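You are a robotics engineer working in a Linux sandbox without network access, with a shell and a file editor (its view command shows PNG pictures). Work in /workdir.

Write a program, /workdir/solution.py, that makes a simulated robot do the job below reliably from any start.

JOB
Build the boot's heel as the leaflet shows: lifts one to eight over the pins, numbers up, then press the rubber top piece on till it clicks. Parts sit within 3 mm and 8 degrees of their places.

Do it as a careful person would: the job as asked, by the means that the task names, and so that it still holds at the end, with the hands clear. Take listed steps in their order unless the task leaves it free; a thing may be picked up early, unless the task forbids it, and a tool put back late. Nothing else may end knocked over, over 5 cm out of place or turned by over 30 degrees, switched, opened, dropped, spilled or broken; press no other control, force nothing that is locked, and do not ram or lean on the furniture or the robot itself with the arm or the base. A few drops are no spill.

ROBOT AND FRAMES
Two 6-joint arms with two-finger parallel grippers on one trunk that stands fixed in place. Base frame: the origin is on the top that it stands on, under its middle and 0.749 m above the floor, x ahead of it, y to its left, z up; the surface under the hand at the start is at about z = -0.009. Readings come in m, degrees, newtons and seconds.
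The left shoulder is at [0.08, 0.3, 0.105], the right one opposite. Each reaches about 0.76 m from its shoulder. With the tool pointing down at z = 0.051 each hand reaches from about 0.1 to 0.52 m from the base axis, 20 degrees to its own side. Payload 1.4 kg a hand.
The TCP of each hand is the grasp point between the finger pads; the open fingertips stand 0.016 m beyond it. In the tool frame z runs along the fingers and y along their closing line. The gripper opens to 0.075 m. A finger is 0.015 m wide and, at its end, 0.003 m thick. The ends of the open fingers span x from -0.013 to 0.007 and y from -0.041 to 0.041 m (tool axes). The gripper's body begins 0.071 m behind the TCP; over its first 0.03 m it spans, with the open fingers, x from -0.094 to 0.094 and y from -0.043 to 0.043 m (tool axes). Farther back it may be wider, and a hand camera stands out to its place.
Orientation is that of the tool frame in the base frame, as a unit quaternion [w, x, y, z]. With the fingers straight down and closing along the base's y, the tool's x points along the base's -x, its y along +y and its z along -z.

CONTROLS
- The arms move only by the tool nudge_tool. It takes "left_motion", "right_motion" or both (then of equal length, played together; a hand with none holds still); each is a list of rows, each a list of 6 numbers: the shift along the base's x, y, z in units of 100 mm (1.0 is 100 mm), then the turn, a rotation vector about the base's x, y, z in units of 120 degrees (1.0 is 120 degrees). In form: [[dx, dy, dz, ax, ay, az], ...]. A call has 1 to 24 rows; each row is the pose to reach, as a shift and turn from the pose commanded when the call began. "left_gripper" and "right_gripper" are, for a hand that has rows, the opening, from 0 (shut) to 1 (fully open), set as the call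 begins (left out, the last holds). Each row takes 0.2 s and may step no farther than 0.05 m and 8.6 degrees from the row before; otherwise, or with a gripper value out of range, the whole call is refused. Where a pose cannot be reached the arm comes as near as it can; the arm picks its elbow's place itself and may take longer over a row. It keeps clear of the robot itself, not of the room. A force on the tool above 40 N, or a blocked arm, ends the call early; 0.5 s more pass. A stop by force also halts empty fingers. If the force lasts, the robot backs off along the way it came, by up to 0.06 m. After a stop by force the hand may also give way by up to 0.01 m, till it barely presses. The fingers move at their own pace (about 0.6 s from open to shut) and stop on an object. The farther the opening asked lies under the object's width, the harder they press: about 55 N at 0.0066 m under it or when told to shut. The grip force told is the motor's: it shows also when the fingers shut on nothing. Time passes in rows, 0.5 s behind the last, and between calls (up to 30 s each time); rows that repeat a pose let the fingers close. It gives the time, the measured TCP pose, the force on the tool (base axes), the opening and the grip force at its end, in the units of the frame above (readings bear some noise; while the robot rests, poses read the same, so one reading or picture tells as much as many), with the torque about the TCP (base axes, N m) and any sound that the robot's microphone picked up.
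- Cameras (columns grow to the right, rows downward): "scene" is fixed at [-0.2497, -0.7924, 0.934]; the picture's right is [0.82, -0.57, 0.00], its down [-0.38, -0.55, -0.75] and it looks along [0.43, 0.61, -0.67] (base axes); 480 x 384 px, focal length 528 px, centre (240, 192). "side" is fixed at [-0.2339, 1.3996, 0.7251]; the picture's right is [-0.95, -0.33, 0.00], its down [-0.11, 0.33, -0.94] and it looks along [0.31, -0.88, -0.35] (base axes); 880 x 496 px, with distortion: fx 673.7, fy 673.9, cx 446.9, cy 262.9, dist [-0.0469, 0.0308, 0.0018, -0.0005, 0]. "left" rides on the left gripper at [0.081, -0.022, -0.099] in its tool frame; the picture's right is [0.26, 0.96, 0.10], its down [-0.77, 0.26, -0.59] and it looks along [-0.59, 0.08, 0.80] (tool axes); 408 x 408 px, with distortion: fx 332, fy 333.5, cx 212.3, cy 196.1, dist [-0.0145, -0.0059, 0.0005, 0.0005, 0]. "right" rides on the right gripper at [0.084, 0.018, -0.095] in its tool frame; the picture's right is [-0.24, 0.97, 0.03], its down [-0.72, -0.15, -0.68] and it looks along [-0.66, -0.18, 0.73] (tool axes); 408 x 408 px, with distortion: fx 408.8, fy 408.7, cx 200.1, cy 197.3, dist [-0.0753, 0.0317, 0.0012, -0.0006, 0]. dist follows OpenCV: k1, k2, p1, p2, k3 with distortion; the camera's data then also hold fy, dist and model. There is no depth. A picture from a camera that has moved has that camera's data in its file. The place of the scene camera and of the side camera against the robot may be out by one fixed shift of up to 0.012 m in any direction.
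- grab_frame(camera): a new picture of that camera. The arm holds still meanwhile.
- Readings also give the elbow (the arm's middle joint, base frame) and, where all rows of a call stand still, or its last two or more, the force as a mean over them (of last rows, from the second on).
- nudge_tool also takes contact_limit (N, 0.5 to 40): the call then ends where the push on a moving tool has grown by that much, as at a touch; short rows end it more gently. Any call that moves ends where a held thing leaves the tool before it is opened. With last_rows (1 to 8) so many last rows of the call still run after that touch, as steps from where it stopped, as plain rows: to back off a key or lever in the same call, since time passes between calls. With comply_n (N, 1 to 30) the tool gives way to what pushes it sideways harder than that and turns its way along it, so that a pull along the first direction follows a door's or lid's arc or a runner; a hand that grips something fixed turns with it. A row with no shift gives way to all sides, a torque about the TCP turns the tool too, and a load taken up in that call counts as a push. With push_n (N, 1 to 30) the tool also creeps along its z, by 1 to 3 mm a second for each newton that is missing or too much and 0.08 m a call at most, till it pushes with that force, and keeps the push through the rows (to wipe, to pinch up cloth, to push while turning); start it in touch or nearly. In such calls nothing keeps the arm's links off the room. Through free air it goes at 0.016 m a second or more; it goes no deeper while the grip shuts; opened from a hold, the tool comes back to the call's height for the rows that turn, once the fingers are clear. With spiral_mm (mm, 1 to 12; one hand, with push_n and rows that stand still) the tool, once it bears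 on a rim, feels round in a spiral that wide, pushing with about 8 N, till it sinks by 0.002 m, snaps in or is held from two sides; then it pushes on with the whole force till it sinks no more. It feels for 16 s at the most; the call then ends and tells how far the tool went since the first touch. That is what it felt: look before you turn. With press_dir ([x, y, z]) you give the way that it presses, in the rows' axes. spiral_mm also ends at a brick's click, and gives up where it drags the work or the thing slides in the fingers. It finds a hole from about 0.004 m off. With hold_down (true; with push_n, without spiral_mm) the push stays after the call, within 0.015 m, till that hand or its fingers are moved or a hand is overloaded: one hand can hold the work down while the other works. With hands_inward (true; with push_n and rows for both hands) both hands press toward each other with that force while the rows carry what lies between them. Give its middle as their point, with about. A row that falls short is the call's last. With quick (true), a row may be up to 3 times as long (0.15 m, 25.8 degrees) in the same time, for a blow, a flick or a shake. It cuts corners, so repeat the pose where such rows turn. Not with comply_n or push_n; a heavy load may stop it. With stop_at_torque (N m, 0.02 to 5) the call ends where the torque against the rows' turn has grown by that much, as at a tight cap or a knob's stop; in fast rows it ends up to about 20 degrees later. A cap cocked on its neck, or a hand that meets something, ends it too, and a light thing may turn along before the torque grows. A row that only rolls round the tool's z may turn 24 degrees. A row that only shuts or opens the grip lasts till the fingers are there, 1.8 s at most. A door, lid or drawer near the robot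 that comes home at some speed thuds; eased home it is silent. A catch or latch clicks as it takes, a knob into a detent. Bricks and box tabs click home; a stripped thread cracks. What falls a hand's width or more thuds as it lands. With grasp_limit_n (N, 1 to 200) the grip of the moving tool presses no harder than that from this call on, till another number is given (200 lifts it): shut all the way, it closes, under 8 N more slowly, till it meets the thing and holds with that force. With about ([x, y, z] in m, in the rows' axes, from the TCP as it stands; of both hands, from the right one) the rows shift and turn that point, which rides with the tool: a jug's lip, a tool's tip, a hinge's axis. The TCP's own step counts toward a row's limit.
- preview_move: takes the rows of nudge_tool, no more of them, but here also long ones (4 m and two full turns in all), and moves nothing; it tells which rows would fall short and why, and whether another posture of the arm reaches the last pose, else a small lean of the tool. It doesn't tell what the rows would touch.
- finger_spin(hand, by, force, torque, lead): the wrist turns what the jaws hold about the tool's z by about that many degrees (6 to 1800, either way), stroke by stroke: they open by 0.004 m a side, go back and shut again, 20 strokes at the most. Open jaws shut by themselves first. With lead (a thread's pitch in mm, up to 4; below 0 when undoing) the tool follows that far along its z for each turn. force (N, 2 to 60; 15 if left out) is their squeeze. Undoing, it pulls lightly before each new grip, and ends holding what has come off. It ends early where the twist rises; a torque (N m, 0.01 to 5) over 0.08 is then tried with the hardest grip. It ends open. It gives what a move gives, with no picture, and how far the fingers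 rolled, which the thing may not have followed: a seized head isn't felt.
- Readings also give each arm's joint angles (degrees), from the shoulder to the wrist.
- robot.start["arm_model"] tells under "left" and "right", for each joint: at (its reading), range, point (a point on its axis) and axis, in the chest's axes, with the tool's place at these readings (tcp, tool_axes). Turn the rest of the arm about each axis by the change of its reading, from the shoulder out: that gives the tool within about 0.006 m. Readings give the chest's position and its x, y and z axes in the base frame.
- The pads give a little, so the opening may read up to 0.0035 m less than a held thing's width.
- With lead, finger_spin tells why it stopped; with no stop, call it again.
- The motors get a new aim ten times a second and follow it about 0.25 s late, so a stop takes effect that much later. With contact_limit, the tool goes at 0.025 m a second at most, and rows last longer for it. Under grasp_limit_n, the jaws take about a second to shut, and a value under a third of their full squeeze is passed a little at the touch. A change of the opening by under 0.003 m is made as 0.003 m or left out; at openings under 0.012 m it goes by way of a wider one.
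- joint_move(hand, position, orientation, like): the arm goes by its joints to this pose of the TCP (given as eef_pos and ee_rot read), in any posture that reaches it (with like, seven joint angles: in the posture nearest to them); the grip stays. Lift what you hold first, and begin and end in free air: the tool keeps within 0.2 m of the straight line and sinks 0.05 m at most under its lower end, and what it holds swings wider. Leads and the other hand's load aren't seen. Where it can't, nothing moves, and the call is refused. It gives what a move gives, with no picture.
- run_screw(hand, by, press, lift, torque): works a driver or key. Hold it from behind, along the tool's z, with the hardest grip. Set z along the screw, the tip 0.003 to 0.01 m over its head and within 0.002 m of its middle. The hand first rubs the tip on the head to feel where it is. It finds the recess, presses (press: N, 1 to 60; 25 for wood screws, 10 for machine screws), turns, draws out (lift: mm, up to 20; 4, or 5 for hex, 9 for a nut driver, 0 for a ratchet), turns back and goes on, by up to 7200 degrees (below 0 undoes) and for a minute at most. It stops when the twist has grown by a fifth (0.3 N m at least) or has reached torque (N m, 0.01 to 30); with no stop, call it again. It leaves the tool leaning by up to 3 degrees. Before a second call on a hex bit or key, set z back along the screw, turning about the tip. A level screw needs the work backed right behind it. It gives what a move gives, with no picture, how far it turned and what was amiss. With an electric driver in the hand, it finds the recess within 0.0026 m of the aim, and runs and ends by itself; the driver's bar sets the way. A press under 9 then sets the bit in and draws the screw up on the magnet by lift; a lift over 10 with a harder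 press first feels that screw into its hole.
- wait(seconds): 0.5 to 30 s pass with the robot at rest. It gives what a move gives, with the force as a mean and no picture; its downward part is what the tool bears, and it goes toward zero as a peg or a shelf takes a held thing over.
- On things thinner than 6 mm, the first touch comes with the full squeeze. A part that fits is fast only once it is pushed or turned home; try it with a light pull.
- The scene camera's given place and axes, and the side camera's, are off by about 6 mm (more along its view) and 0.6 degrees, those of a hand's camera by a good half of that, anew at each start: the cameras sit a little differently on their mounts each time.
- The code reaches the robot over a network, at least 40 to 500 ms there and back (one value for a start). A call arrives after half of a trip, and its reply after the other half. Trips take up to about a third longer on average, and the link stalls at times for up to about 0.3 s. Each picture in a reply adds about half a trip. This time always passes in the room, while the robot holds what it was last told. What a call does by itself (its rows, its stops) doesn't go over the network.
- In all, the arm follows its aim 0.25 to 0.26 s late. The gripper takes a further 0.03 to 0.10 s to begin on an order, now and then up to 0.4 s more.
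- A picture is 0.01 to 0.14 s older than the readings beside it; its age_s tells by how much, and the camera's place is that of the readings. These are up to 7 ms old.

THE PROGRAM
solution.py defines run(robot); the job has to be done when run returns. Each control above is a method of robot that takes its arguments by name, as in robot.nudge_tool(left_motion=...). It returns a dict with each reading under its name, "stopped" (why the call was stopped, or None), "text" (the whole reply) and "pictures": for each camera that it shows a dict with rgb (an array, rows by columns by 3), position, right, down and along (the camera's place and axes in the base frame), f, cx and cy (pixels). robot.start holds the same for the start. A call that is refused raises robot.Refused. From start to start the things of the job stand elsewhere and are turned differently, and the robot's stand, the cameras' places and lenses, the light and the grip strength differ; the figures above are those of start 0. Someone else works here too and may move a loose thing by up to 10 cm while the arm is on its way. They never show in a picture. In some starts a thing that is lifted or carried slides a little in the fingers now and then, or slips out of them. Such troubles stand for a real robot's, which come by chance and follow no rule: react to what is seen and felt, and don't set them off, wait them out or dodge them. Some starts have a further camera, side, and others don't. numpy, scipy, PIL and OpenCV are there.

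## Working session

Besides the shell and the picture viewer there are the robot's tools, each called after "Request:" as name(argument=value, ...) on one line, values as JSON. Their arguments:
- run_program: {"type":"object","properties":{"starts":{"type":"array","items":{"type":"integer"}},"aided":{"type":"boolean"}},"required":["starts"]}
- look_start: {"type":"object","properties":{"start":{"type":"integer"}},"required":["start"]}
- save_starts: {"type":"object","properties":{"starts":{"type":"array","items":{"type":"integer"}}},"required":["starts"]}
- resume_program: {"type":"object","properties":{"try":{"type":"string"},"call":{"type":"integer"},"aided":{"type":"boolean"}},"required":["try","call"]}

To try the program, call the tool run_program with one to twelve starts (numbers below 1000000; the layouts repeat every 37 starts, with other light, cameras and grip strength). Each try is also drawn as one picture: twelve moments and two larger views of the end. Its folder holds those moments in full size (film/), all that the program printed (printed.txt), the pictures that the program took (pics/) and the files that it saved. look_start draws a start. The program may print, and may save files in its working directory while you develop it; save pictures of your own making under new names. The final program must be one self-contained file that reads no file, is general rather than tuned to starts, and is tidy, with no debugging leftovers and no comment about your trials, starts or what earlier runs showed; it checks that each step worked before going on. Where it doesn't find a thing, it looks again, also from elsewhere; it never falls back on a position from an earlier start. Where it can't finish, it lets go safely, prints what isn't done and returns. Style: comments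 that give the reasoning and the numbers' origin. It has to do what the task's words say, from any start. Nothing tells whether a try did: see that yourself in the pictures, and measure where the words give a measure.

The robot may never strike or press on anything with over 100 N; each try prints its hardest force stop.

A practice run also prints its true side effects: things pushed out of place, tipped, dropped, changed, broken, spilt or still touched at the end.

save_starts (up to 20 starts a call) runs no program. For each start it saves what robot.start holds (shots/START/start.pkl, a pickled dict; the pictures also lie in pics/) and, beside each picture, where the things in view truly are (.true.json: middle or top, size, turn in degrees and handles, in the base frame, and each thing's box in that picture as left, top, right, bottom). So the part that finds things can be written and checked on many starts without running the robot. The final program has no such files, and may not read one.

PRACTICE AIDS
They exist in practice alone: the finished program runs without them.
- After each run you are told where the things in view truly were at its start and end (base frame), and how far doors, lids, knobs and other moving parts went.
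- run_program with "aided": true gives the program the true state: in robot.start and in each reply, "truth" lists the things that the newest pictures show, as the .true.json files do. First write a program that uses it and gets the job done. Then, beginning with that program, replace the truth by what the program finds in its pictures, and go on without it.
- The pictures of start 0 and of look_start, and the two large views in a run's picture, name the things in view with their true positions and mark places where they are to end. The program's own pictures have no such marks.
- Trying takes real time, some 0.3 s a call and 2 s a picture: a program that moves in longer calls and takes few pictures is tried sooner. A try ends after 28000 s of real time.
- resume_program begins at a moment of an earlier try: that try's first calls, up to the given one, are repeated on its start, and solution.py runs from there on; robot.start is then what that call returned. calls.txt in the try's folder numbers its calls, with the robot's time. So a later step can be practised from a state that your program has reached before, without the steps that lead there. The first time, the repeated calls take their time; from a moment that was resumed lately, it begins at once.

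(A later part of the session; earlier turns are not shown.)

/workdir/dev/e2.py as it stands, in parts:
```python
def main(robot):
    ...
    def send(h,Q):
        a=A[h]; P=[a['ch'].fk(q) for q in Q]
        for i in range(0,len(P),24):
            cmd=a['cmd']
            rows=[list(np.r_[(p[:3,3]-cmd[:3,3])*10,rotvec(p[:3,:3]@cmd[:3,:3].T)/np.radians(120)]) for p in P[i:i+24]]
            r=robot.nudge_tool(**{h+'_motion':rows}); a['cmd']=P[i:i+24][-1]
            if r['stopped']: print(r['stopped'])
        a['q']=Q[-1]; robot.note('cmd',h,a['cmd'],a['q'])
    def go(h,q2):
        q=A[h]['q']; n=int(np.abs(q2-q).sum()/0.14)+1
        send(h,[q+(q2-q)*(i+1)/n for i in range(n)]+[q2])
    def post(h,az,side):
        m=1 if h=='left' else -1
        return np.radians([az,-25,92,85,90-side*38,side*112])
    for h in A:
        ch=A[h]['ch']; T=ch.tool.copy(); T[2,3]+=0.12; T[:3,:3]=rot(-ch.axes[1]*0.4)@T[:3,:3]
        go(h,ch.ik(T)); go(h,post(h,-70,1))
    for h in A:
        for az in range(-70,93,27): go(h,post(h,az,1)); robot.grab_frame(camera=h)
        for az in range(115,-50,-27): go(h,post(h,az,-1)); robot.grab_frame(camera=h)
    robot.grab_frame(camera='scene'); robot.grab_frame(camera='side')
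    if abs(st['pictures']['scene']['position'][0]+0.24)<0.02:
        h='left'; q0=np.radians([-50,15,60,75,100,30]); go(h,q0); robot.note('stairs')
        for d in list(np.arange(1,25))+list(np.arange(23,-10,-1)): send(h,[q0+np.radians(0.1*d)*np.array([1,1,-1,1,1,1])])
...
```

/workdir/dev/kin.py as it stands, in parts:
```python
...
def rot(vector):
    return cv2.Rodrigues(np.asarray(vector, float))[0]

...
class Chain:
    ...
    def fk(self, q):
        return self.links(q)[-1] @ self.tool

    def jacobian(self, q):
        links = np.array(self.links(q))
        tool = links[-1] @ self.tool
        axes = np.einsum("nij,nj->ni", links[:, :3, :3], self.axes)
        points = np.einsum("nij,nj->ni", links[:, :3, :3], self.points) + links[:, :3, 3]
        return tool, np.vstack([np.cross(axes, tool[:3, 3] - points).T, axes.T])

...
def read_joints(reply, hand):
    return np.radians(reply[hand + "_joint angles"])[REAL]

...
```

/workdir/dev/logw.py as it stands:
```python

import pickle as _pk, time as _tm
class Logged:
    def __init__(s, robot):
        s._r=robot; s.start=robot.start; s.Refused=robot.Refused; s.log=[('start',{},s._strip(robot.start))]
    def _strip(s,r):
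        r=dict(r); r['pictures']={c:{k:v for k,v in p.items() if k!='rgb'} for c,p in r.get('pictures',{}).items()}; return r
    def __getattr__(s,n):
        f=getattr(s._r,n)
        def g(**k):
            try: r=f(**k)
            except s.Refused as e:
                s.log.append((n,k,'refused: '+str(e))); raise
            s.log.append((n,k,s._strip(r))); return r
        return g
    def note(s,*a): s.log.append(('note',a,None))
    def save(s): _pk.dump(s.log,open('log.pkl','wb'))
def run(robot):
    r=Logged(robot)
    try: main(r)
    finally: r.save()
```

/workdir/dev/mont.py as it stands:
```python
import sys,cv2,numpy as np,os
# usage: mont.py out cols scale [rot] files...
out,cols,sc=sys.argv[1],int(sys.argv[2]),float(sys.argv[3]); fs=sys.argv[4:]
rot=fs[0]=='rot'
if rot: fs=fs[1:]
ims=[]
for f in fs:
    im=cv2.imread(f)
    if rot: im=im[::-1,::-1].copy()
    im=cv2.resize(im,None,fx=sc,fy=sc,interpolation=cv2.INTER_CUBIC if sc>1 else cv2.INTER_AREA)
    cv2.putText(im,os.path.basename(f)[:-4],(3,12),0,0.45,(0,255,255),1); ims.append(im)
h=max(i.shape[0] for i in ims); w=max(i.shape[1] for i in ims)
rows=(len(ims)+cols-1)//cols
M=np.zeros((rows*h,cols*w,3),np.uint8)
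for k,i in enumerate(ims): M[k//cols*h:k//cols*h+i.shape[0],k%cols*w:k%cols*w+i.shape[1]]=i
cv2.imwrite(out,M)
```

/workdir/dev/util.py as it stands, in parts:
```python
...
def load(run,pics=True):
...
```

Request:
run_program(starts=[0,3,7,14,20,21,26,28])

```text
start 0: the program crashed; ended at 199 s after 133 calls; force stops 0; side effects: none; picture: runs/007_start0/film.png
truly, at the start (base frame, m): heel lift middle [0.218, -0.31, 0.011], turned 93.0 degrees; heel lift middle [0.338, 0.285, 0.011], turned 59.0 degrees; heel lift middle [0.321, -0.249, 0.011], turned -119.0 degrees; heel lift middle [0.303, 0.211, 0.011], turned 60.0 degrees; heel lift middle [0.378, 0.176, 0.011], turned 69.0 degrees; heel lift middle [0.293, -0.335, 0.011], turned -110.0 degrees; heel lift middle [0.411, 0.256, 0.011], turned 55.0 degrees; heel lift middle [0.234, -0.238, 0.011], turned 54.0 degrees; rubber top piece middle [0.153, 0.173, -0.004], turned 57.0 degrees; ribbed board middle [0.362, 0.234, 0.0], turned -111.0 degrees; ribbed board middle [0.265, -0.286, 0.0], turned -103.0 degrees; sneaker middle [0.55, -0.458, 0.038], turned 57.0 degrees; heel leaflet middle [0.568, -0.099, 0.122], turned -113.0 degrees; sealed cement tin middle [0.795, 0.199, 0.058], turned 54.0 degrees
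truly, at the end (base frame, m): heel lift middle [0.218, -0.31, 0.011], turned 93.0 degrees; heel lift middle [0.338, 0.285, 0.011], turned 59.0 degrees; heel lift middle [0.321, -0.249, 0.011], turned -119.0 degrees; heel lift middle [0.303, 0.211, 0.011], turned 60.0 degrees; heel lift middle [0.378, 0.176, 0.011], turned 69.0 degrees; heel lift middle [0.293, -0.335, 0.011], turned -110.0 degrees; heel lift middle [0.411, 0.256, 0.011], turned 55.0 degrees; heel lift middle [0.234, -0.238, 0.011], turned 54.0 degrees; rubber top piece middle [0.153, 0.173, -0.004], turned 57.0 degrees; ribbed board middle [0.362, 0.234, 0.0], turned -111.0 degrees
Traceback (most recent call last):
  File "solution.py", line 134, in run
    try: main(r)
         ~~~~^^^
  File "solution.py", line 114, in main
    send(h,[q0+np.radians(1.2*(1-i/23))*(-1)**i*np.array([0.7,1,-1,1,1,1]) for i in range(24)])
    ~~~~^^^^^^^^^^^^^^^^^^^^^^^^^^^^^^^^^^^^^^^^^^^^^^^^^^^^^^^^^^^^^^^^^^^^^^^^^^^^^^^^^^^^^^^
  File "solution.py", line 92, in send
    r=robot.nudge_tool(**{h+'_motion':rows}); a['cmd']=P[i:i+24][-1]
  File "solution.py", line 125, in g
    try: r=f(**k)
           ~^^^^^
Refused: row 1 steps farther than a row can; nothing moved

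start 3: the program crashed; ended at 153 s after 129 calls; force stops 0; side effects: none; picture: runs/007_start3/film.png
truly, at the start (base frame, m): heel lift middle [0.251, -0.217, 0.014], turned -85.0 degrees; heel lift middle [0.411, 0.201, 0.014], turned 70.0 degrees; heel lift middle [0.341, 0.314, 0.014], turned 58.0 degrees; heel lift middle [0.34, -0.131, 0.014], turned -90.0 degrees; heel lift middle [0.321, 0.232, 0.014], turned -88.0 degrees; heel lift middle [0.343, -0.22, 0.014], turned -98.0 degrees; heel lift middle [0.251, -0.134, 0.014], turned -85.0 degrees; heel lift middle [0.437, 0.289, 0.014], turned 73.0 degrees; rubber top piece middle [0.277, 0.515, 0.0], turned 4.0 degrees; ribbed board middle [0.382, 0.259, 0.003], turned -106.0 degrees; ribbed board middle [0.298, -0.179, 0.003], turned -89.0 degrees; heel leaflet middle [0.639, 0.112, 0.123], turned -79.0 degrees; sealed cement tin middle [0.649, 0.509, 0.059], turned -9.0 degrees; sneaker middle [0.722, -0.255, 0.044], turned 47.0 degrees
truly, at the end (base frame, m): heel lift middle [0.251, -0.217, 0.014], turned -85.0 degrees; heel lift middle [0.411, 0.201, 0.014], turned 70.0 degrees; heel lift middle [0.341, 0.314, 0.014], turned 58.0 degrees; heel lift middle [0.34, -0.131, 0.014], turned -90.0 degrees; heel lift middle [0.321, 0.232, 0.014], turned -88.0 degrees; heel lift middle [0.343, -0.22, 0.014], turned -98.0 degrees; heel lift middle [0.251, -0.134, 0.014], turned -85.0 degrees; heel lift middle [0.437, 0.289, 0.014], turned 73.0 degrees; rubber top piece middle [0.277, 0.515, 0.0], turned 4.0 degrees
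Traceback (most recent call last):
  File "solution.py", line 134, in run
    try: main(r)
         ~~~~^^^
  File "solution.py", line 114, in main
    send(h,[q0+np.radians(1.2*(1-i/23))*(-1)**i*np.array([0.7,1,-1,1,1,1]) for i in range(24)])
    ~~~~^^^^^^^^^^^^^^^^^^^^^^^^^^^^^^^^^^^^^^^^^^^^^^^^^^^^^^^^^^^^^^^^^^^^^^^^^^^^^^^^^^^^^^^
  File "solution.py", line 92, in send
    r=robot.nudge_tool(**{h+'_motion':rows}); a['cmd']=P[i:i+24][-1]
  File "solution.py", line 125, in g
    try: r=f(**k)
           ~^^^^^
Refused: row 1 steps farther than a row can; nothing moved

start 7: the program ran to its end; ended at 82 s after 66 calls; force stops 0; side effects: none; picture: runs/007_start7/film.png
truly, at the start (base frame, m): heel lift middle [0.179, -0.123, 0.011], turned -101.0 degrees; heel lift middle [0.299, -0.094, 0.011], turned 53.0 degrees; heel lift middle [0.26, -0.171, 0.011], turned 41.0 degrees; heel lift middle [0.296, 0.475, 0.011], turned -128.0 degrees; heel lift middle [0.286, 0.348, 0.011], turned -157.0 degrees; heel lift middle [0.223, -0.052, 0.011], turned 61.0 degrees; heel lift middle [0.231, 0.427, 0.011], turned 20.0 degrees; heel lift middle [0.347, 0.396, 0.011], turned -141.0 degrees; rubber top piece middle [0.401, 0.556, -0.003], turned 19.0 degrees; sneaker middle [0.353, -0.457, 0.04], turned -3.0 degrees; ribbed board middle [0.239, -0.11, 0.0], turned -119.0 degrees; ribbed board middle [0.289, 0.41, 0.0], turned -145.0 degrees; heel leaflet middle [0.538, -0.061, 0.133], turned -126.0 degrees
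truly, at the end (base frame, m): heel lift middle [0.179, -0.123, 0.011], turned -101.0 degrees; heel lift middle [0.299, -0.094, 0.011], turned 53.0 degrees; heel lift middle [0.26, -0.171, 0.011], turned 41.0 degrees; heel lift middle [0.296, 0.475, 0.011], turned -128.0 degrees; heel lift middle [0.286, 0.348, 0.011], turned -157.0 degrees; heel lift middle [0.223, -0.052, 0.011], turned 61.0 degrees; heel lift middle [0.231, 0.427, 0.011], turned 20.0 degrees; heel lift middle [0.347, 0.396, 0.011], turned -141.0 degrees; rubber top piece middle [0.401, 0.556, -0.003], turned 19.0 degrees; ribbed board middle [0.289, 0.41, 0.0], turned -145.0 degrees; sneaker middle [0.353, -0.457, 0.04], turned -3.0 degrees

start 14: the program ran to its end; ended at 105 s after 66 calls; force stops 0; side effects: none; picture: runs/007_start14/film.png
truly, at the start (base frame, m): heel lift middle [0.41, -0.395, 0.019], turned 174.0 degrees; heel lift middle [0.078, 0.085, 0.019], turned 145.0 degrees; heel lift middle [0.199, 0.084, 0.019], turned 121.0 degrees; heel lift middle [0.133, 0.027, 0.019], turned -23.0 degrees; heel lift middle [0.362, -0.286, 0.019], turned -10.0 degrees; heel lift middle [0.44, -0.317, 0.019], turned -35.0 degrees; heel lift middle [0.334, -0.369, 0.019], turned 154.0 degrees; heel lift middle [0.145, 0.149, 0.019], turned -56.0 degrees; rubber top piece middle [0.016, -0.171, 0.003], turned 171.0 degrees; ribbed board middle [0.383, -0.342, 0.008], turned -24.0 degrees; sealed cement tin middle [0.333, 0.487, 0.059], turned 86.0 degrees; heel leaflet middle [0.514, 0.142, 0.134], turned -46.0 degrees; ribbed board middle [0.14, 0.083, 0.008], turned -48.0 degrees
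truly, at the end (base frame, m): heel lift middle [0.41, -0.395, 0.019], turned 174.0 degrees; heel lift middle [0.078, 0.085, 0.019], turned 145.0 degrees; heel lift middle [0.199, 0.084, 0.019], turned 121.0 degrees; heel lift middle [0.133, 0.027, 0.019], turned -23.0 degrees; heel lift middle [0.362, -0.286, 0.019], turned -10.0 degrees; heel lift middle [0.44, -0.317, 0.019], turned -35.0 degrees; heel lift middle [0.334, -0.369, 0.019], turned 154.0 degrees; heel lift middle [0.145, 0.149, 0.019], turned -56.0 degrees; rubber top piece middle [0.016, -0.171, 0.003], turned 171.0 degrees; sealed cement tin middle [0.333, 0.487, 0.059], turned 86.0 degrees

start 20: the program crashed; ended at 170 s after 135 calls; force stops 0; side effects: none; picture: runs/007_start20/film.png
truly, at the start (base frame, m): heel lift middle [0.249, -0.39, 0.015], turned -96.0 degrees; heel lift middle [0.167, 0.234, 0.015], turned 97.0 degrees; heel lift middle [0.27, 0.163, 0.015], turned 75.0 degrees; heel lift middle [0.342, -0.321, 0.015], turned 76.0 degrees; heel lift middle [0.177, 0.158, 0.015], turned -71.0 degrees; heel lift middle [0.331, -0.401, 0.015], turned 80.0 degrees; heel lift middle [0.248, -0.312, 0.015], turned -77.0 degrees; heel lift middle [0.254, 0.241, 0.015], turned 94.0 degrees; rubber top piece middle [0.361, 0.01, 0.001], turned 69.0 degrees; ribbed board middle [0.296, -0.355, 0.004], turned -94.0 degrees; sealed cement tin middle [0.618, 0.332, 0.062], turned -1.0 degrees; ribbed board middle [0.216, 0.198, 0.004], turned -81.0 degrees; sneaker middle [0.612, -0.442, 0.044], turned 118.0 degrees; heel leaflet middle [0.59, 0.012, 0.121], turned -85.0 degrees
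truly, at the end (base frame, m): heel lift middle [0.249, -0.39, 0.015], turned -96.0 degrees; heel lift middle [0.167, 0.234, 0.015], turned 97.0 degrees; heel lift middle [0.27, 0.163, 0.015], turned 75.0 degrees; heel lift middle [0.342, -0.321, 0.015], turned 76.0 degrees; heel lift middle [0.177, 0.158, 0.015], turned -71.0 degrees; heel lift middle [0.331, -0.401, 0.015], turned 80.0 degrees; heel lift middle [0.248, -0.312, 0.015], turned -77.0 degrees; heel lift middle [0.254, 0.241, 0.015], turned 94.0 degrees; rubber top piece middle [0.361, 0.01, 0.001], turned 69.0 degrees; ribbed board middle [0.296, -0.355, 0.004], turned -94.0 degrees
Traceback (most recent call last):
  File "solution.py", line 134, in run
    try: main(r)
         ~~~~^^^
  File "solution.py", line 114, in main
    send(h,[q0+np.radians(1.2*(1-i/23))*(-1)**i*np.array([0.7,1,-1,1,1,1]) for i in range(24)])
    ~~~~^^^^^^^^^^^^^^^^^^^^^^^^^^^^^^^^^^^^^^^^^^^^^^^^^^^^^^^^^^^^^^^^^^^^^^^^^^^^^^^^^^^^^^^
  File "solution.py", line 92, in send
    r=robot.nudge_tool(**{h+'_motion':rows}); a['cmd']=P[i:i+24][-1]
  File "solution.py", line 125, in g
    try: r=f(**k)
           ~^^^^^
Refused: row 1 steps farther than a row can; nothing moved

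start 21: the program ran to its end; ended at 86 s after 66 calls; force stops 0; side effects: none; picture: runs/007_start21/film.png
truly, at the start (base frame, m): heel lift middle [0.201, -0.093, 0.009], turned 46.0 degrees; heel lift middle [0.236, 0.403, 0.009], turned 91.0 degrees; heel lift middle [0.243, 0.489, 0.009], turned 82.0 degrees; heel lift middle [0.312, -0.053, 0.009], turned 44.0 degrees; heel lift middle [0.326, 0.404, 0.009], turned -121.0 degrees; heel lift middle [0.281, -0.141, 0.009], turned 72.0 degrees; heel lift middle [0.233, -0.019, 0.009], turned -136.0 degrees; heel lift middle [0.329, 0.488, 0.009], turned -102.0 degrees; rubber top piece middle [0.46, 0.638, -0.005], turned 160.0 degrees; sneaker middle [0.568, -0.307, 0.037], turned 106.0 degrees; ribbed board middle [0.282, 0.447, -0.001], turned -94.0 degrees; ribbed board middle [0.257, -0.079, -0.001], turned -114.0 degrees
truly, at the end (base frame, m): heel lift middle [0.201, -0.093, 0.009], turned 46.0 degrees; heel lift middle [0.236, 0.403, 0.009], turned 91.0 degrees; heel lift middle [0.243, 0.489, 0.009], turned 82.0 degrees; heel lift middle [0.312, -0.053, 0.009], turned 44.0 degrees; heel lift middle [0.326, 0.404, 0.009], turned -121.0 degrees; heel lift middle [0.281, -0.141, 0.009], turned 72.0 degrees; heel lift middle [0.233, -0.019, 0.009], turned -136.0 degrees; heel lift middle [0.329, 0.488, 0.009], turned -102.0 degrees; rubber top piece middle [0.46, 0.638, -0.005], turned 160.0 degrees; ribbed board middle [0.282, 0.447, -0.001], turned -94.0 degrees

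start 26: the program ran to its end; ended at 100 s after 66 calls; force stops 0; side effects: none; picture: runs/007_start26/film.png
truly, at the start (base frame, m): heel lift middle [0.329, -0.482, 0.014], turned 149.0 degrees; heel lift middle [0.23, 0.053, 0.014], turned 60.0 degrees; heel lift middle [0.323, 0.033, 0.014], turned -119.0 degrees; heel lift middle [0.31, -0.611, 0.014], turned -65.0 degrees; heel lift middle [0.295, -0.053, 0.014], turned -115.0 degrees; heel lift middle [0.259, -0.544, 0.014], turned 133.0 degrees; heel lift middle [0.211, -0.019, 0.014], turned -123.0 degrees; heel lift middle [0.382, -0.551, 0.014], turned -44.0 degrees; rubber top piece middle [0.231, 0.158, -0.001], turned -52.0 degrees; ribbed board middle [0.318, -0.548, 0.003], turned -47.0 degrees; ribbed board middle [0.263, 0.003, 0.003], turned -111.0 degrees; sealed cement tin middle [0.677, 0.102, 0.062], turned 19.0 degrees
truly, at the end (base frame, m): heel lift middle [0.329, -0.482, 0.014], turned 149.0 degrees; heel lift middle [0.23, 0.053, 0.014], turned 60.0 degrees; heel lift middle [0.323, 0.033, 0.014], turned -119.0 degrees; heel lift middle [0.31, -0.611, 0.014], turned -65.0 degrees; heel lift middle [0.295, -0.053, 0.014], turned -115.0 degrees; heel lift middle [0.259, -0.544, 0.014], turned 133.0 degrees; heel lift middle [0.211, -0.019, 0.014], turned -123.0 degrees; heel lift middle [0.382, -0.551, 0.014], turned -44.0 degrees; rubber top piece middle [0.231, 0.158, -0.001], turned -52.0 degrees; ribbed board middle [0.318, -0.548, 0.003], turned -47.0 degrees

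start 28: the program ran to its end; ended at 109 s after 66 calls; force stops 0; side effects: none; picture: runs/007_start28/film.png
truly, at the start (base frame, m): heel lift middle [0.437, -0.591, 0.012], turned -66.0 degrees; heel lift middle [0.329, -0.07, 0.012], turned -114.0 degrees; heel lift middle [0.237, -0.063, 0.012], turned -102.0 degrees; heel lift middle [0.507, -0.489, 0.012], turned -79.0 degrees; heel lift middle [0.239, 0.019, 0.012], turned 84.0 degrees; heel lift middle [0.527, -0.572, 0.012], turned -81.0 degrees; heel lift middle [0.333, 0.015, 0.012], turned -98.0 degrees; heel lift middle [0.427, -0.524, 0.012], turned 94.0 degrees; rubber top piece middle [0.503, -0.145, -0.003], turned 125.0 degrees; sealed cement tin middle [0.536, 0.29, 0.053], turned 75.0 degrees; ribbed board middle [0.284, -0.028, 0.001], turned -93.0 degrees; ribbed board middle [0.477, -0.544, 0.001], turned -77.0 degrees; heel leaflet middle [0.667, -0.059, 0.135], turned -51.0 degrees
truly, at the end (base frame, m): heel lift middle [0.437, -0.591, 0.012], turned -66.0 degrees; heel lift middle [0.329, -0.07, 0.012], turned -114.0 degrees; heel lift middle [0.237, -0.063, 0.012], turned -102.0 degrees; heel lift middle [0.507, -0.489, 0.012], turned -79.0 degrees; heel lift middle [0.239, 0.019, 0.012], turned 84.0 degrees; heel lift middle [0.527, -0.572, 0.012], turned -81.0 degrees; heel lift middle [0.333, 0.015, 0.012], turned -98.0 degrees; heel lift middle [0.427, -0.524, 0.012], turned 94.0 degrees; rubber top piece middle [0.503, -0.145, -0.003], turned 125.0 degrees
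```

```bash
cd /workdir; cat > /tmp/t.py <<'E'
import sys; sys.path.insert(0,'/workdir/dev')
from kin import *; from util import *
for s in (0,20):
    log=load(f'/workdir/runs/007_start{s}',0); ch=Chain(log[0][2],'left'); on=0;k=0
    for n,a,r in log:
        if n=='nudge_tool': last=r
        if n=='note' and a[0] in('stairs','dither'): on=a[0]; print(on); k=0
        elif n=='note' and on:
            q=read_joints(last,'left'); T,J=ch.jacobian(q); k+=1
            q0=np.radians([-50,15,60,75,100,30])
            if (on=='stairs' and (k%3==0 if s==20 else 16<k<48)) or (on=='dither' and k%2==0): print(k,round(np.degrees(a[3]-q0)[0],1),np.degrees(q-q0).round(1),((last['left_eef_pos']-ch.fk(q0)[:3,3])*1000).round(1),last['left_wrist_force'])
E
python3 /tmp/t.py; python3 dev/mont.py pics/a.png 6 0.8 $(ls runs/007_start20/pics/*t.png | sed -n '4,9p;11,16p;18,23p;25,30p')
```

```text
stairs
17 1.7 [ 1.2  0.8 -0.7  1.   0.9  1.2] [ 4.5 -3.9 -2.5] [-3.2, -2.2, -2.9]
18 1.8 [ 1.4  1.  -0.8  1.   1.3  1.5] [ 5.7 -3.8 -4. ] [-5.9, -3.5, -8.9]
19 1.9 [ 1.5  1.  -0.8  1.   1.2  1.6] [ 6.4 -4.3 -4.1] [-2.2, -1.2, -1.9]
20 2.0 [ 1.6  1.1 -0.8  1.   1.3  1.7] [ 6.7 -4.7 -4.2] [-2.2, -2.2, -2.5]
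21 2.1 [ 1.6  1.1 -0.8  1.   1.3  1.7] [ 6.7 -4.7 -4.1] [-2.8, -1.4, -3.0]
22 2.2 [ 1.8  1.7 -1.3  1.2  1.5  1.9] [ 8.7 -3.7 -5.7] [-7.8, -6.7, -10.3]
23 2.3 [ 2.   1.7 -1.3  1.2  1.6  2. ] [ 9.5 -4.5 -6. ] [-3.2, -1.6, -3.8]
24 2.4 [ 2.1  1.9 -1.6  1.2  1.6  2.1] [10.4 -4.2 -5.6] [0.5, 0.9, 0.8]
25 2.3 [ 2.1  1.9 -1.6  1.2  1.6  2.1] [10.7 -4.4 -5.8] [-2.3, -1.7, -1.3]
26 2.2 [ 2.1  1.9 -1.6  1.3  1.6  2.1] [10.6 -4.4 -5.7] [-2.0, -0.6, -2.3]
27 2.1 [ 2.   1.9 -1.6  1.2  1.6  2.1] [10.1 -4.  -5.7] [-1.3, -1.8, -2.7]
28 2.0 [ 2.   1.9 -1.6  1.4  1.6  2.1] [ 9.8 -4.2 -5.5] [-3.5, -2.5, -3.5]
29 1.9 [ 2.   1.9 -1.6  1.4  1.6  2.1] [ 9.8 -4.2 -5.4] [-2.8, -2.1, -4.2]
30 1.8 [ 1.9  1.9 -1.7  1.5  1.6  2. ] [ 9.2 -3.9 -5. ] [4.0, 3.2, 4.7]
31 1.7 [ 1.9  1.9 -1.7  1.5  1.6  2. ] [ 9.  -3.7 -5.1] [-0.2, -0.2, 0.0]
32 1.6 [ 1.8  1.9 -1.7  1.5  1.5  2. ] [ 8.8 -3.6 -5. ] [1.2, -0.2, 0.4]
33 1.5 [ 1.6  1.9 -1.7  1.5  1.5  1.9] [ 7.5 -2.8 -5.3] [1.3, 1.2, 0.5]
34 1.4 [ 1.5  1.9 -1.7  1.5  1.5  1.9] [ 7.2 -2.6 -5.4] [-0.8, -1.8, -2.7]
35 1.3 [ 1.5  1.9 -1.7  1.5  1.5  1.9] [ 7.2 -2.6 -5.3] [0.6, -1.2, -1.7]
36 1.2 [ 1.4  1.8 -1.3  1.2  1.5  1.4] [ 6.7 -2.2 -6. ] [4.3, 2.5, 3.6]
37 1.1 [ 1.3  1.8 -1.3  1.2  1.5  1.3] [ 5.9 -1.2 -6.1] [3.2, 1.5, 3.2]
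38 1.0 [ 1.3  1.8 -1.3  1.2  1.5  1.3] [ 5.9 -1.2 -6.1] [3.2, 1.8, 2.5]
39 0.9 [ 1.1  1.8 -1.3  1.2  1.5  1.1] [ 4.5 -0.1 -5.9] [1.8, 0.6, 1.2]
40 0.8 [ 1.1  1.8 -1.4  1.2  1.5  1.1] [ 4.5 -0.2 -5.8] [3.5, 3.4, 2.6]
41 0.7 [ 1.1  1.8 -1.4  1.2  1.5  1.1] [ 4.5 -0.2 -5.8] [2.9, 2.0, 2.1]
42 0.6 [ 0.9  1.2 -0.5  0.7  1.2  0.8] [ 2.9 -0.6 -5.8] [3.6, 3.3, 3.9]
43 0.5 [ 0.9  1.2 -0.5  0.7  1.2  0.8] [ 2.9 -0.6 -5.8] [4.5, 3.4, 4.1]
44 0.4 [ 0.7  1.2 -0.5  0.7  1.2  0.7] [ 2.2  0.  -6. ] [3.1, 1.8, 2.5]
45 0.3 [ 0.7  1.2 -0.5  0.7  1.2  0.7] [ 2.2  0.  -6. ] [0.8, 0.3, 0.0]
46 0.2 [ 0.6  1.  -0.5  0.7  0.9  0.5] [ 1.4  0.1 -4.9] [6.9, 7.0, 8.4]
47 0.1 [ 0.4  1.1 -0.5  0.7  0.9  0.4] [ 0.8  0.5 -5.2] [2.6, 2.5, 3.4]
dither
2 0.0 [ 0.  -0.1  0.2 -0.2 -0.1  0. ] [ 0.1  0.1 -0.6] [-2.7, -3.1, -5.4]
4 0.0 [ 0.1  0.1 -0.3  0.3  0.  -0.1] [ 0.3 -0.4 -0.2] [-0.2, -0.5, -0.7]
6 0.0 [ 0.1  0.3 -0.1  0.3  0.  -0.1] [ 0.1 -0.2 -1.9] [2.2, 1.5, 2.0]
stairs
3 0.3 [ 0.3 -0.6  0.6  0.4  0.8 -0.3] [-2.7 -3.1  0.1] [-2.2, -4.0, -4.1]
6 0.6 [ 0.5 -0.2  0.3  0.3  0.8  0. ] [-0.4 -2.4 -0.8] [-3.6, -3.0, -4.5]
9 0.9 [ 0.5 -0.1  0.3  0.3  0.8  0.1] [ 0.1 -2.3 -1.4] [-3.4, -3.3, -3.9]
12 1.2 [ 0.7  0.9 -0.9  0.7  0.8  0.7] [ 3.3 -0.9 -2.1] [-3.9, -2.1, -3.5]
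15 1.5 [ 1.1  0.9 -0.9  0.7  0.9  1. ] [ 5.3 -2.6 -2.2] [-2.7, -3.0, -3.2]
18 1.8 [ 1.5  1.6 -1.6  1.3  1.4  1.3] [ 7.1 -3.1 -3.3] [-2.4, 0.0, -0.8]
21 2.1 [ 1.5  1.6 -1.6  1.3  1.4  1.3] [ 7.1 -3.1 -3.4] [-0.6, -0.5, -0.1]
24 2.4 [ 1.8  1.6 -1.6  1.3  1.5  1.5] [ 8.8 -4.3 -3.4] [-2.3, -0.6, -0.5]
27 2.1 [ 1.7  1.6 -1.6  1.4  1.5  1.5] [ 8.5 -4.1 -3.5] [-5.2, -5.2, -6.1]
30 1.8 [ 1.7  1.6 -1.6  1.4  1.4  1.5] [ 8.  -3.9 -3.4] [-1.9, -2.6, -2.2]
33 1.5 [ 1.5  1.5 -1.5  1.3  1.4  1.4] [ 7.2 -2.8 -3.6] [1.5, 0.5, 2.4]
36 1.2 [ 1.4  1.5 -1.2  1.3  1.4  1.4] [ 6.2 -2.9 -5.1] [1.5, 1.4, 0.7]
39 0.9 [ 1.2  1.5 -1.2  1.3  1.4  1.4] [ 5.1 -2.1 -4.8] [2.6, 1.8, 2.1]
42 0.6 [ 0.8  1.1 -0.1  0.7  0.9  0.9] [ 3.2 -1.7 -7.5] [4.0, 3.6, 4.3]
45 0.3 [ 0.6  1.2 -0.5  0.7  0.9  0.7] [ 2.8 -0.1 -5.8] [-0.4, -2.3, -3.8]
48 0.0 [ 0.1  1.1 -0.5  0.6  0.3  0.4] [ 1.   0.8 -5.7] [4.6, 3.7, 2.3]
51 -0.3 [-0.2  0.6  0.1  0.1  0.   0. ] [-0.   1.6 -4.1] [6.4, 5.6, 7.5]
54 -0.6 [-0.4  0.5  0.   0.1 -0.1 -0.1] [-1.1  2.  -3.8] [3.7, 3.7, 3.7]
57 -0.9 [-0.7  0.   0.6 -0.5 -0.5 -0.3] [-1.9  2.5 -2.5] [1.9, 0.6, -0.7]
dither
2 0.0 [ 0.1  0.1 -0.4  0.4  0.2  0. ] [-0.  -0.6  1.1] [-4.1, -3.9, -5.2]
4 0.0 [ 0.   0.1 -0.3  0.3  0.1  0. ] [ 0.1 -0.2  0.7] [-0.6, 0.4, -0.8]
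6 0.0 [ 0.   0.3 -0.1  0.   0.  -0.1] [ 0.7  0.5 -1.8] [3.0, 2.3, 3.0]
8 0.0 [ 0.   0.2  0.2  0.  -0.1  0.1] [ 0.2  0.4 -2.7] [-1.3, -1.7, -2.2]
```

View /workdir/pics/a.png

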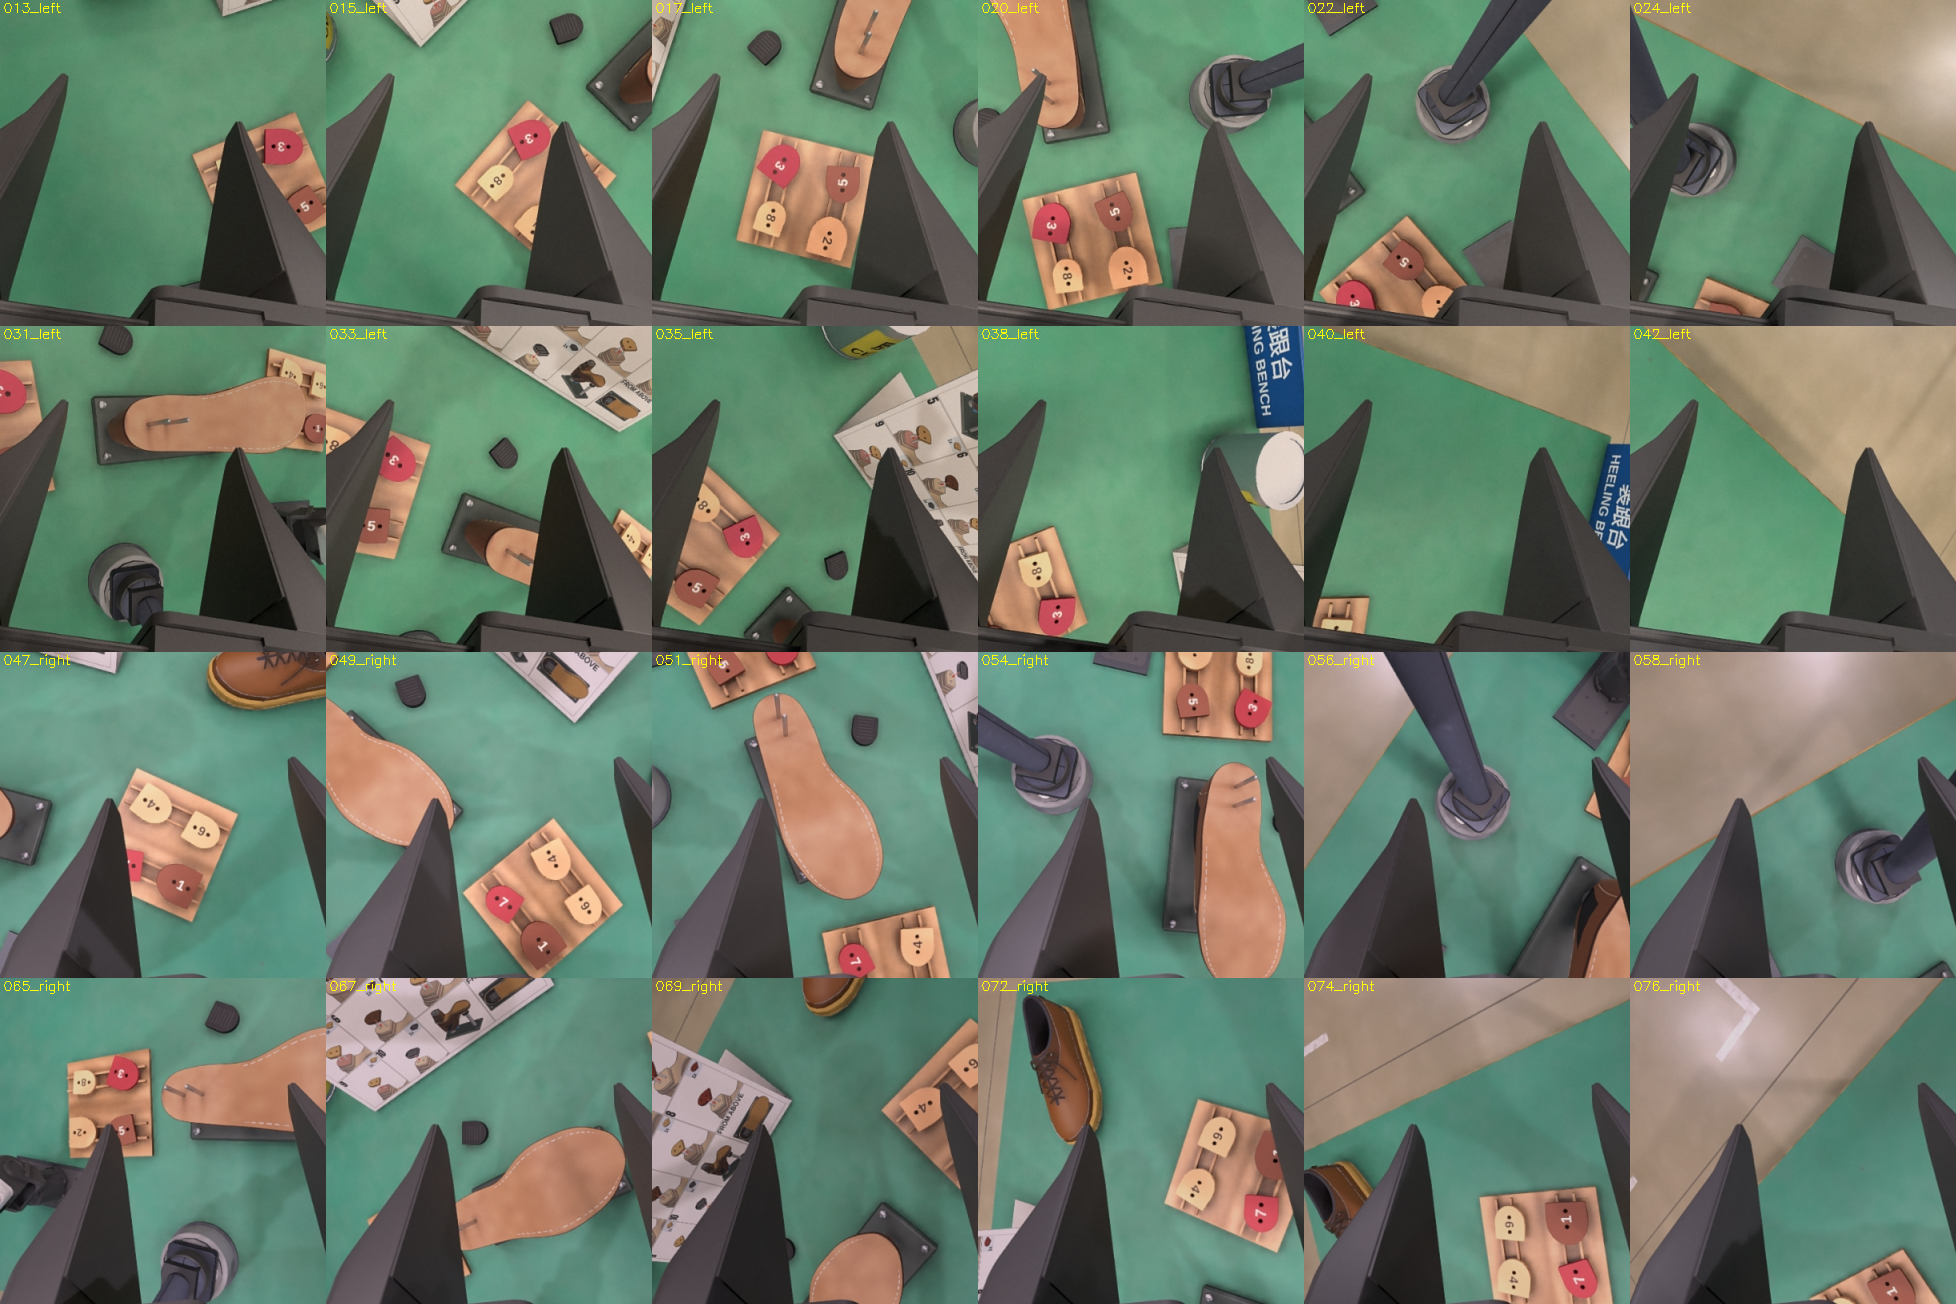

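```bash
cd /workdir; python3 - <<'E'
s=open('dev/e2.py').read()
s=s[:s.index("    for h in A:\n        for az in range(-70")]
s+='''
    rng=np.random.default_rng(0)
    for h,q0 in(('left',np.radians([-55,8,75,78,100,30])),('right',np.radians([-62,30,45,80,80,-20]))):
        ch=A[h]['ch']; go(h,q0); T,J=ch.jacobian(q0); d=np.linalg.solve(J,[0,0,-1,0,0,0]); s=np.where(np.abs(d)>0.05,np.sign(d),1); print(h,T[:3,3],np.degrees(d)/100)
        R=np.radians
        for name in('B1','B2','B3','B4','C1','C2','A1','A2'):
            for k in range(8):
                g=q0+rng.uniform(-1,1,6)*R(0.4)
                if name=='B1': Q=[g-s*R(3)]*2+[g-s*R(3)*(1-i/4) for i in range(5)]
                if name=='B2': Q=[g-s*R(3)]*3+[g]
                if name=='B3': Q=[g-s*R(3)]*2+[g-s*R(3)*(1-i/12) for i in range(13)]
                if name=='B4': Q=[g-s*R(2)]*3+[g]
                if name=='C1': Q=[g+s*R(1.4*(1-(i//2)/11))*(-1)**(i//2)*np.array([0.6,1,1,1,1,.8]) for i in range(23)]
                if name=='C2': Q=[g+s*R(1.6-1.2*i/21)*(-1)**i*np.array([0.6,1,1,1,1,.8]) for i in range(22)]+[g]
                if name=='A1': g=q0; Q=[g-d*0.02]*2+[g-d*0.02*(1-i/4) for i in range(5)]
                if name=='A2': g=q0+d*0.002*k; Q=[q0-d*0.02]*2+[q0-d*x for x in np.arange(0.02,-0.002*k,-0.004)]+[g]
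                send(h,Q+[g]); robot.note('res',name,h,g)
        go(h,post(h,-70,1))
'''
open('dev/e3.py','w').write(s)
E
cat dev/kin.py dev/e3.py dev/logw.py > solution.py
cat > /tmp/t.py <<'E'
import sys; sys.path.insert(0,'/workdir/dev')
from kin import *; from util import *
for run in sys.argv[1:]:
    log=load(run,0); R={}; KK={'left':[],'right':[]}
    for n,a,r in log:
        if n=='nudge_tool': last=r
        if n=='note' and a[0]=='res':
            h=a[2]; ch=Chain(log[0][2],h); q=read_joints(last,h); az=np.arctan2(last[h+'_eef_pos'][1]-ch.points[0][1],last[h+'_eef_pos'][0]-0.06)
            R.setdefault((h,a[1]),[]).append(np.r_[np.degrees(q-a[3]),(last[h+'_eef_pos']-ch.fk(a[3])[:3,3])@rot([0,0,az])*1000])
            KK[h].append((q-a[3],ch.jacobian(q)[1].T@np.r_[last[h+'_wrist_force'],last[h+'_torque']]))
    for k,v in R.items(): print(*k,'mean',np.mean(v[1:],0)[:6],'sd',np.std(v[1:],0))
    for h,v in KK.items():
        v=np.array(v)
        if len(v): print(h,'K',np.array([np.polyfit(v[:,0,j],v[:,1,j],1) for j in range(6)]).T)
E
```

```text
(no output)
```

Request:
run_program(starts=[9,36])

```text
start 9: the program ran to its end; ended at 448 s after 142 calls; force stops 0; side effects: none; picture: runs/008_start9/film.png
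truly, at the start (base frame, m): heel lift middle [0.234, 0.139, 0.011], turned 106.0 degrees; heel lift middle [0.294, -0.323, 0.011], turned -87.0 degrees; heel lift middle [0.195, -0.39, 0.011], turned 64.0 degrees; heel lift middle [0.147, 0.21, 0.011], turned 94.0 degrees; heel lift middle [0.157, 0.123, 0.011], turned -77.0 degrees; heel lift middle [0.272, -0.406, 0.011], turned -81.0 degrees; heel lift middle [0.227, 0.221, 0.011], turned -81.0 degrees; heel lift middle [0.206, -0.321, 0.011], turned 85.0 degrees; rubber top piece middle [0.199, 0.426, -0.004], turned 91.0 degrees; ribbed board middle [0.242, -0.366, 0.0], turned -99.0 degrees; ribbed board middle [0.191, 0.172, 0.0], turned -82.0 degrees; sealed cement tin middle [0.689, 0.384, 0.056], turned -12.0 degrees; sneaker middle [0.714, -0.439, 0.039], turned 107.0 degrees; heel leaflet middle [0.67, -0.038, 0.126], turned -74.0 degrees
truly, at the end (base frame, m): heel lift middle [0.234, 0.139, 0.011], turned 106.0 degrees; heel lift middle [0.294, -0.323, 0.011], turned -87.0 degrees; heel lift middle [0.195, -0.39, 0.011], turned 64.0 degrees; heel lift middle [0.147, 0.21, 0.011], turned 94.0 degrees; heel lift middle [0.157, 0.123, 0.011], turned -77.0 degrees; heel lift middle [0.272, -0.406, 0.011], turned -81.0 degrees; heel lift middle [0.227, 0.221, 0.011], turned -81.0 degrees; heel lift middle [0.206, -0.321, 0.011], turned 85.0 degrees; rubber top piece middle [0.199, 0.426, -0.004], turned 91.0 degrees; ribbed board middle [0.242, -0.366, 0.0], turned -99.0 degrees; ribbed board middle [0.191, 0.172, 0.0], turned -82.0 degrees
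left [0.24625743 0.57887763 0.21508017] [-5.93652079e-17 -8.77558747e-01  3.44341963e+00 -2.56586088e+00
  2.01665235e-16 -1.33046641e-16]
right [ 0.27764731 -0.67967301  0.21971763] [ 1.53445567e-16 -2.01090567e+00  5.80312431e+00 -3.79221863e+00
 -1.04044861e-16  2.20060580e-16]

start 36: the program ran to its end; ended at 492 s after 142 calls; force stops 0; side effects: none; picture: runs/008_start36/film.png
truly, at the start (base frame, m): heel lift middle [0.313, -0.257, 0.019], turned -77.0 degrees; heel lift middle [0.244, 0.218, 0.019], turned -142.0 degrees; heel lift middle [0.244, 0.089, 0.019], turned 60.0 degrees; heel lift middle [0.317, -0.35, 0.019], turned 95.0 degrees; heel lift middle [0.232, -0.264, 0.019], turned -63.0 degrees; heel lift middle [0.237, -0.346, 0.019], turned 88.0 degrees; heel lift middle [0.191, 0.143, 0.019], turned -119.0 degrees; heel lift middle [0.309, 0.162, 0.019], turned -126.0 degrees; rubber top piece middle [0.388, 0.379, 0.003], turned 38.0 degrees; ribbed board middle [0.278, -0.305, 0.007], turned -89.0 degrees; ribbed board middle [0.248, 0.152, 0.007], turned -128.0 degrees; sneaker middle [0.677, -0.468, 0.048], turned 47.0 degrees; heel leaflet middle [0.681, -0.085, 0.142], turned -89.0 degrees; sealed cement tin middle [0.76, 0.277, 0.06], turned 29.0 degrees
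truly, at the end (base frame, m): heel lift middle [0.313, -0.257, 0.019], turned -77.0 degrees; heel lift middle [0.244, 0.218, 0.019], turned -142.0 degrees; heel lift middle [0.244, 0.089, 0.019], turned 60.0 degrees; heel lift middle [0.317, -0.35, 0.019], turned 95.0 degrees; heel lift middle [0.232, -0.264, 0.019], turned -63.0 degrees; heel lift middle [0.237, -0.346, 0.019], turned 88.0 degrees; heel lift middle [0.191, 0.143, 0.019], turned -119.0 degrees; heel lift middle [0.309, 0.162, 0.019], turned -126.0 degrees; rubber top piece middle [0.388, 0.379, 0.003], turned 38.0 degrees; ribbed board middle [0.278, -0.305, 0.007], turned -89.0 degrees
left [0.24638917 0.57864886 0.21506394] [-4.35477405e-16 -8.77060299e-01  3.44248910e+00 -2.56542880e+00
 -5.83058074e-16 -2.64263500e-16]
right [ 0.27792212 -0.6795439   0.21955325] [-3.06745006e-16 -2.01439215e+00  5.80795711e+00 -3.79356496e+00
 -2.98442163e-16 -2.03082508e-16]
```

```bash
cd /workdir; python3 /tmp/t.py runs/008_*
```

```text
left B1 mean [-0.27  0.79 -0.4   0.64 -0.51 -0.34] sd [0.07 0.15 0.14 0.1  0.14 0.17 0.41 0.42 0.32]
left B2 mean [-0.36  0.95 -0.56  0.61 -0.65 -0.53] sd [0.08 0.14 0.16 0.14 0.12 0.09 0.57 0.5  0.42]
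left B3 mean [-0.24  0.77 -0.38  0.63 -0.54 -0.27] sd [0.09 0.17 0.23 0.14 0.08 0.05 0.52 0.42 0.36]
left B4 mean [-0.25  0.82 -0.39  0.37 -0.41 -0.34] sd [0.08 0.12 0.2  0.16 0.12 0.16 0.35 0.45 0.51]
left C1 mean [ 0.05  0.14 -0.02  0.1   0.04  0.04] sd [0.07 0.09 0.09 0.13 0.04 0.09 0.56 0.45 0.63]
left C2 mean [-0.05  0.05  0.2  -0.04  0.    0.04] sd [0.09 0.1  0.19 0.19 0.03 0.07 0.55 0.5  0.46]
left A1 mean [ 0.11  0.76 -0.49  0.73  0.    0.2 ] sd [0.03 0.15 0.21 0.13 0.   0.   0.48 0.27 0.54]
left A2 mean [ 0.09  0.82 -0.43  0.62  0.    0.13] sd [0.06 0.09 0.18 0.11 0.   0.05 0.34 0.29 0.61]
right B1 mean [-0.3   1.06 -0.26  0.49 -0.73 -0.53] sd [0.05 0.19 0.23 0.11 0.16 0.06 0.48 0.27 0.9 ]
right B2 mean [-0.15  1.47 -0.78  0.7  -0.5  -0.37] sd [0.03 0.33 0.54 0.44 0.11 0.13 0.33 0.39 1.02]
right B3 mean [-0.27  1.13 -0.47  0.48 -0.82 -0.57] sd [0.08 0.16 0.25 0.13 0.21 0.12 0.65 0.39 1.03]
right B4 mean [-0.25  1.17 -0.59  0.52 -0.51 -0.41] sd [0.07 0.2  0.59 0.3  0.11 0.12 0.57 0.52 1.36]
right C1 mean [ 0.04  0.02 -0.21  0.14  0.01 -0.01] sd [0.05 0.18 0.33 0.23 0.08 0.1  0.36 0.36 1.74]
right C2 mean [ 0.03  0.06 -0.23  0.17  0.06  0.09] sd [0.06 0.11 0.28 0.19 0.09 0.07 0.38 0.41 1.6 ]
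right A1 mean [-0.03  1.14 -0.66  0.63  0.3   0.1 ] sd [0.05 0.15 0.4  0.18 0.   0.   0.3  0.2  0.71]
right A2 mean [-0.04  1.13 -0.62  0.63  0.3   0.07] sd [0.07 0.15 0.25 0.13 0.   0.05 0.38 0.4  0.5 ]
left K [[ 25.12 -32.87  87.82 -68.2   -8.55   5.04]
 [  0.03   0.04  -0.64  -0.32  -0.03   0.06]]
right K [[ 40.35 -34.25  27.87 -68.75  -0.89  13.29]
 [ -0.13   0.12  -0.79  -0.46   0.04  -0.04]]
left B1 mean [-0.37  0.78 -0.5   0.79 -0.51 -0.55] sd [0.14 0.17 0.21 0.22 0.13 0.16 0.62 0.67 0.44]
left B2 mean [-0.66  0.72 -0.13  0.49 -0.6  -0.77] sd [0.13 0.2  0.29 0.17 0.07 0.19 0.86 0.64 0.58]
left B3 mean [-0.43  0.83 -0.43  0.76 -0.54 -0.51] sd [0.09 0.14 0.24 0.18 0.1  0.14 0.64 0.37 0.54]
left B4 mean [-0.51  0.81 -0.35  0.47 -0.44 -0.57] sd [0.11 0.15 0.24 0.19 0.11 0.16 0.61 0.5  0.57]
left C1 mean [-0.11  0.1  -0.08  0.14 -0.1  -0.07] sd [0.1  0.18 0.27 0.14 0.11 0.16 0.66 0.71 0.63]
left C2 mean [-0.04  0.03  0.11 -0.05 -0.04 -0.04] sd [0.04 0.18 0.25 0.18 0.07 0.08 0.31 0.34 0.54]
left A1 mean [-0.01  0.79 -0.41  0.64 -0.1   0.04] sd [0.06 0.1  0.32 0.2  0.   0.05 0.42 0.31 1.  ]
left A2 mean [-0.16  0.77 -0.43  0.62 -0.1  -0.16] sd [0.07 0.08 0.11 0.14 0.   0.05 0.53 0.43 0.47]
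right B1 mean [-0.33  1.46 -1.02  0.93 -0.53 -0.46] sd [0.13 0.3  0.44 0.22 0.15 0.14 0.64 0.66 0.86]
right B2 mean [-0.29  1.33 -0.64  0.6  -0.38 -0.33] sd [0.08 0.33 0.73 0.49 0.07 0.16 0.46 0.71 1.13]
right B3 mean [-0.31  0.94 -0.12  0.35 -0.55 -0.38] sd [0.09 0.18 0.24 0.19 0.13 0.11 0.23 0.7  0.83]
right B4 mean [-0.29  1.03 -0.18  0.22 -0.38 -0.38] sd [0.12 0.27 0.52 0.32 0.18 0.1  0.59 0.61 1.03]
right C1 mean [ 0.05  0.16 -0.03  0.06 -0.01  0.06] sd [0.04 0.15 0.68 0.43 0.07 0.07 0.81 0.2  2.44]
right C2 mean [ 0.01  0.28 -0.29  0.15 -0.01  0.05] sd [0.11 0.14 0.18 0.09 0.11 0.08 0.41 0.75 1.11]
right A1 mean [0.03 0.74 0.07 0.06 0.4  0.07] sd [0.07 0.4  0.49 0.22 0.   0.05 0.87 0.52 0.71]
right A2 mean [ 0.04  0.99 -0.56  0.62  0.4   0.1 ] sd [0.05 0.18 0.23 0.14 0.   0.   0.67 0.28 0.78]
left K [[ 28.41 -43.68  85.96 -78.83 -11.84   5.86]
 [  0.1    0.21  -0.6   -0.15  -0.03   0.07]]
right K [[ 38.25 -16.22  16.82 -35.72  -3.59   9.81]
 [ -0.13   0.02  -0.63  -0.54   0.06  -0.06]]
```

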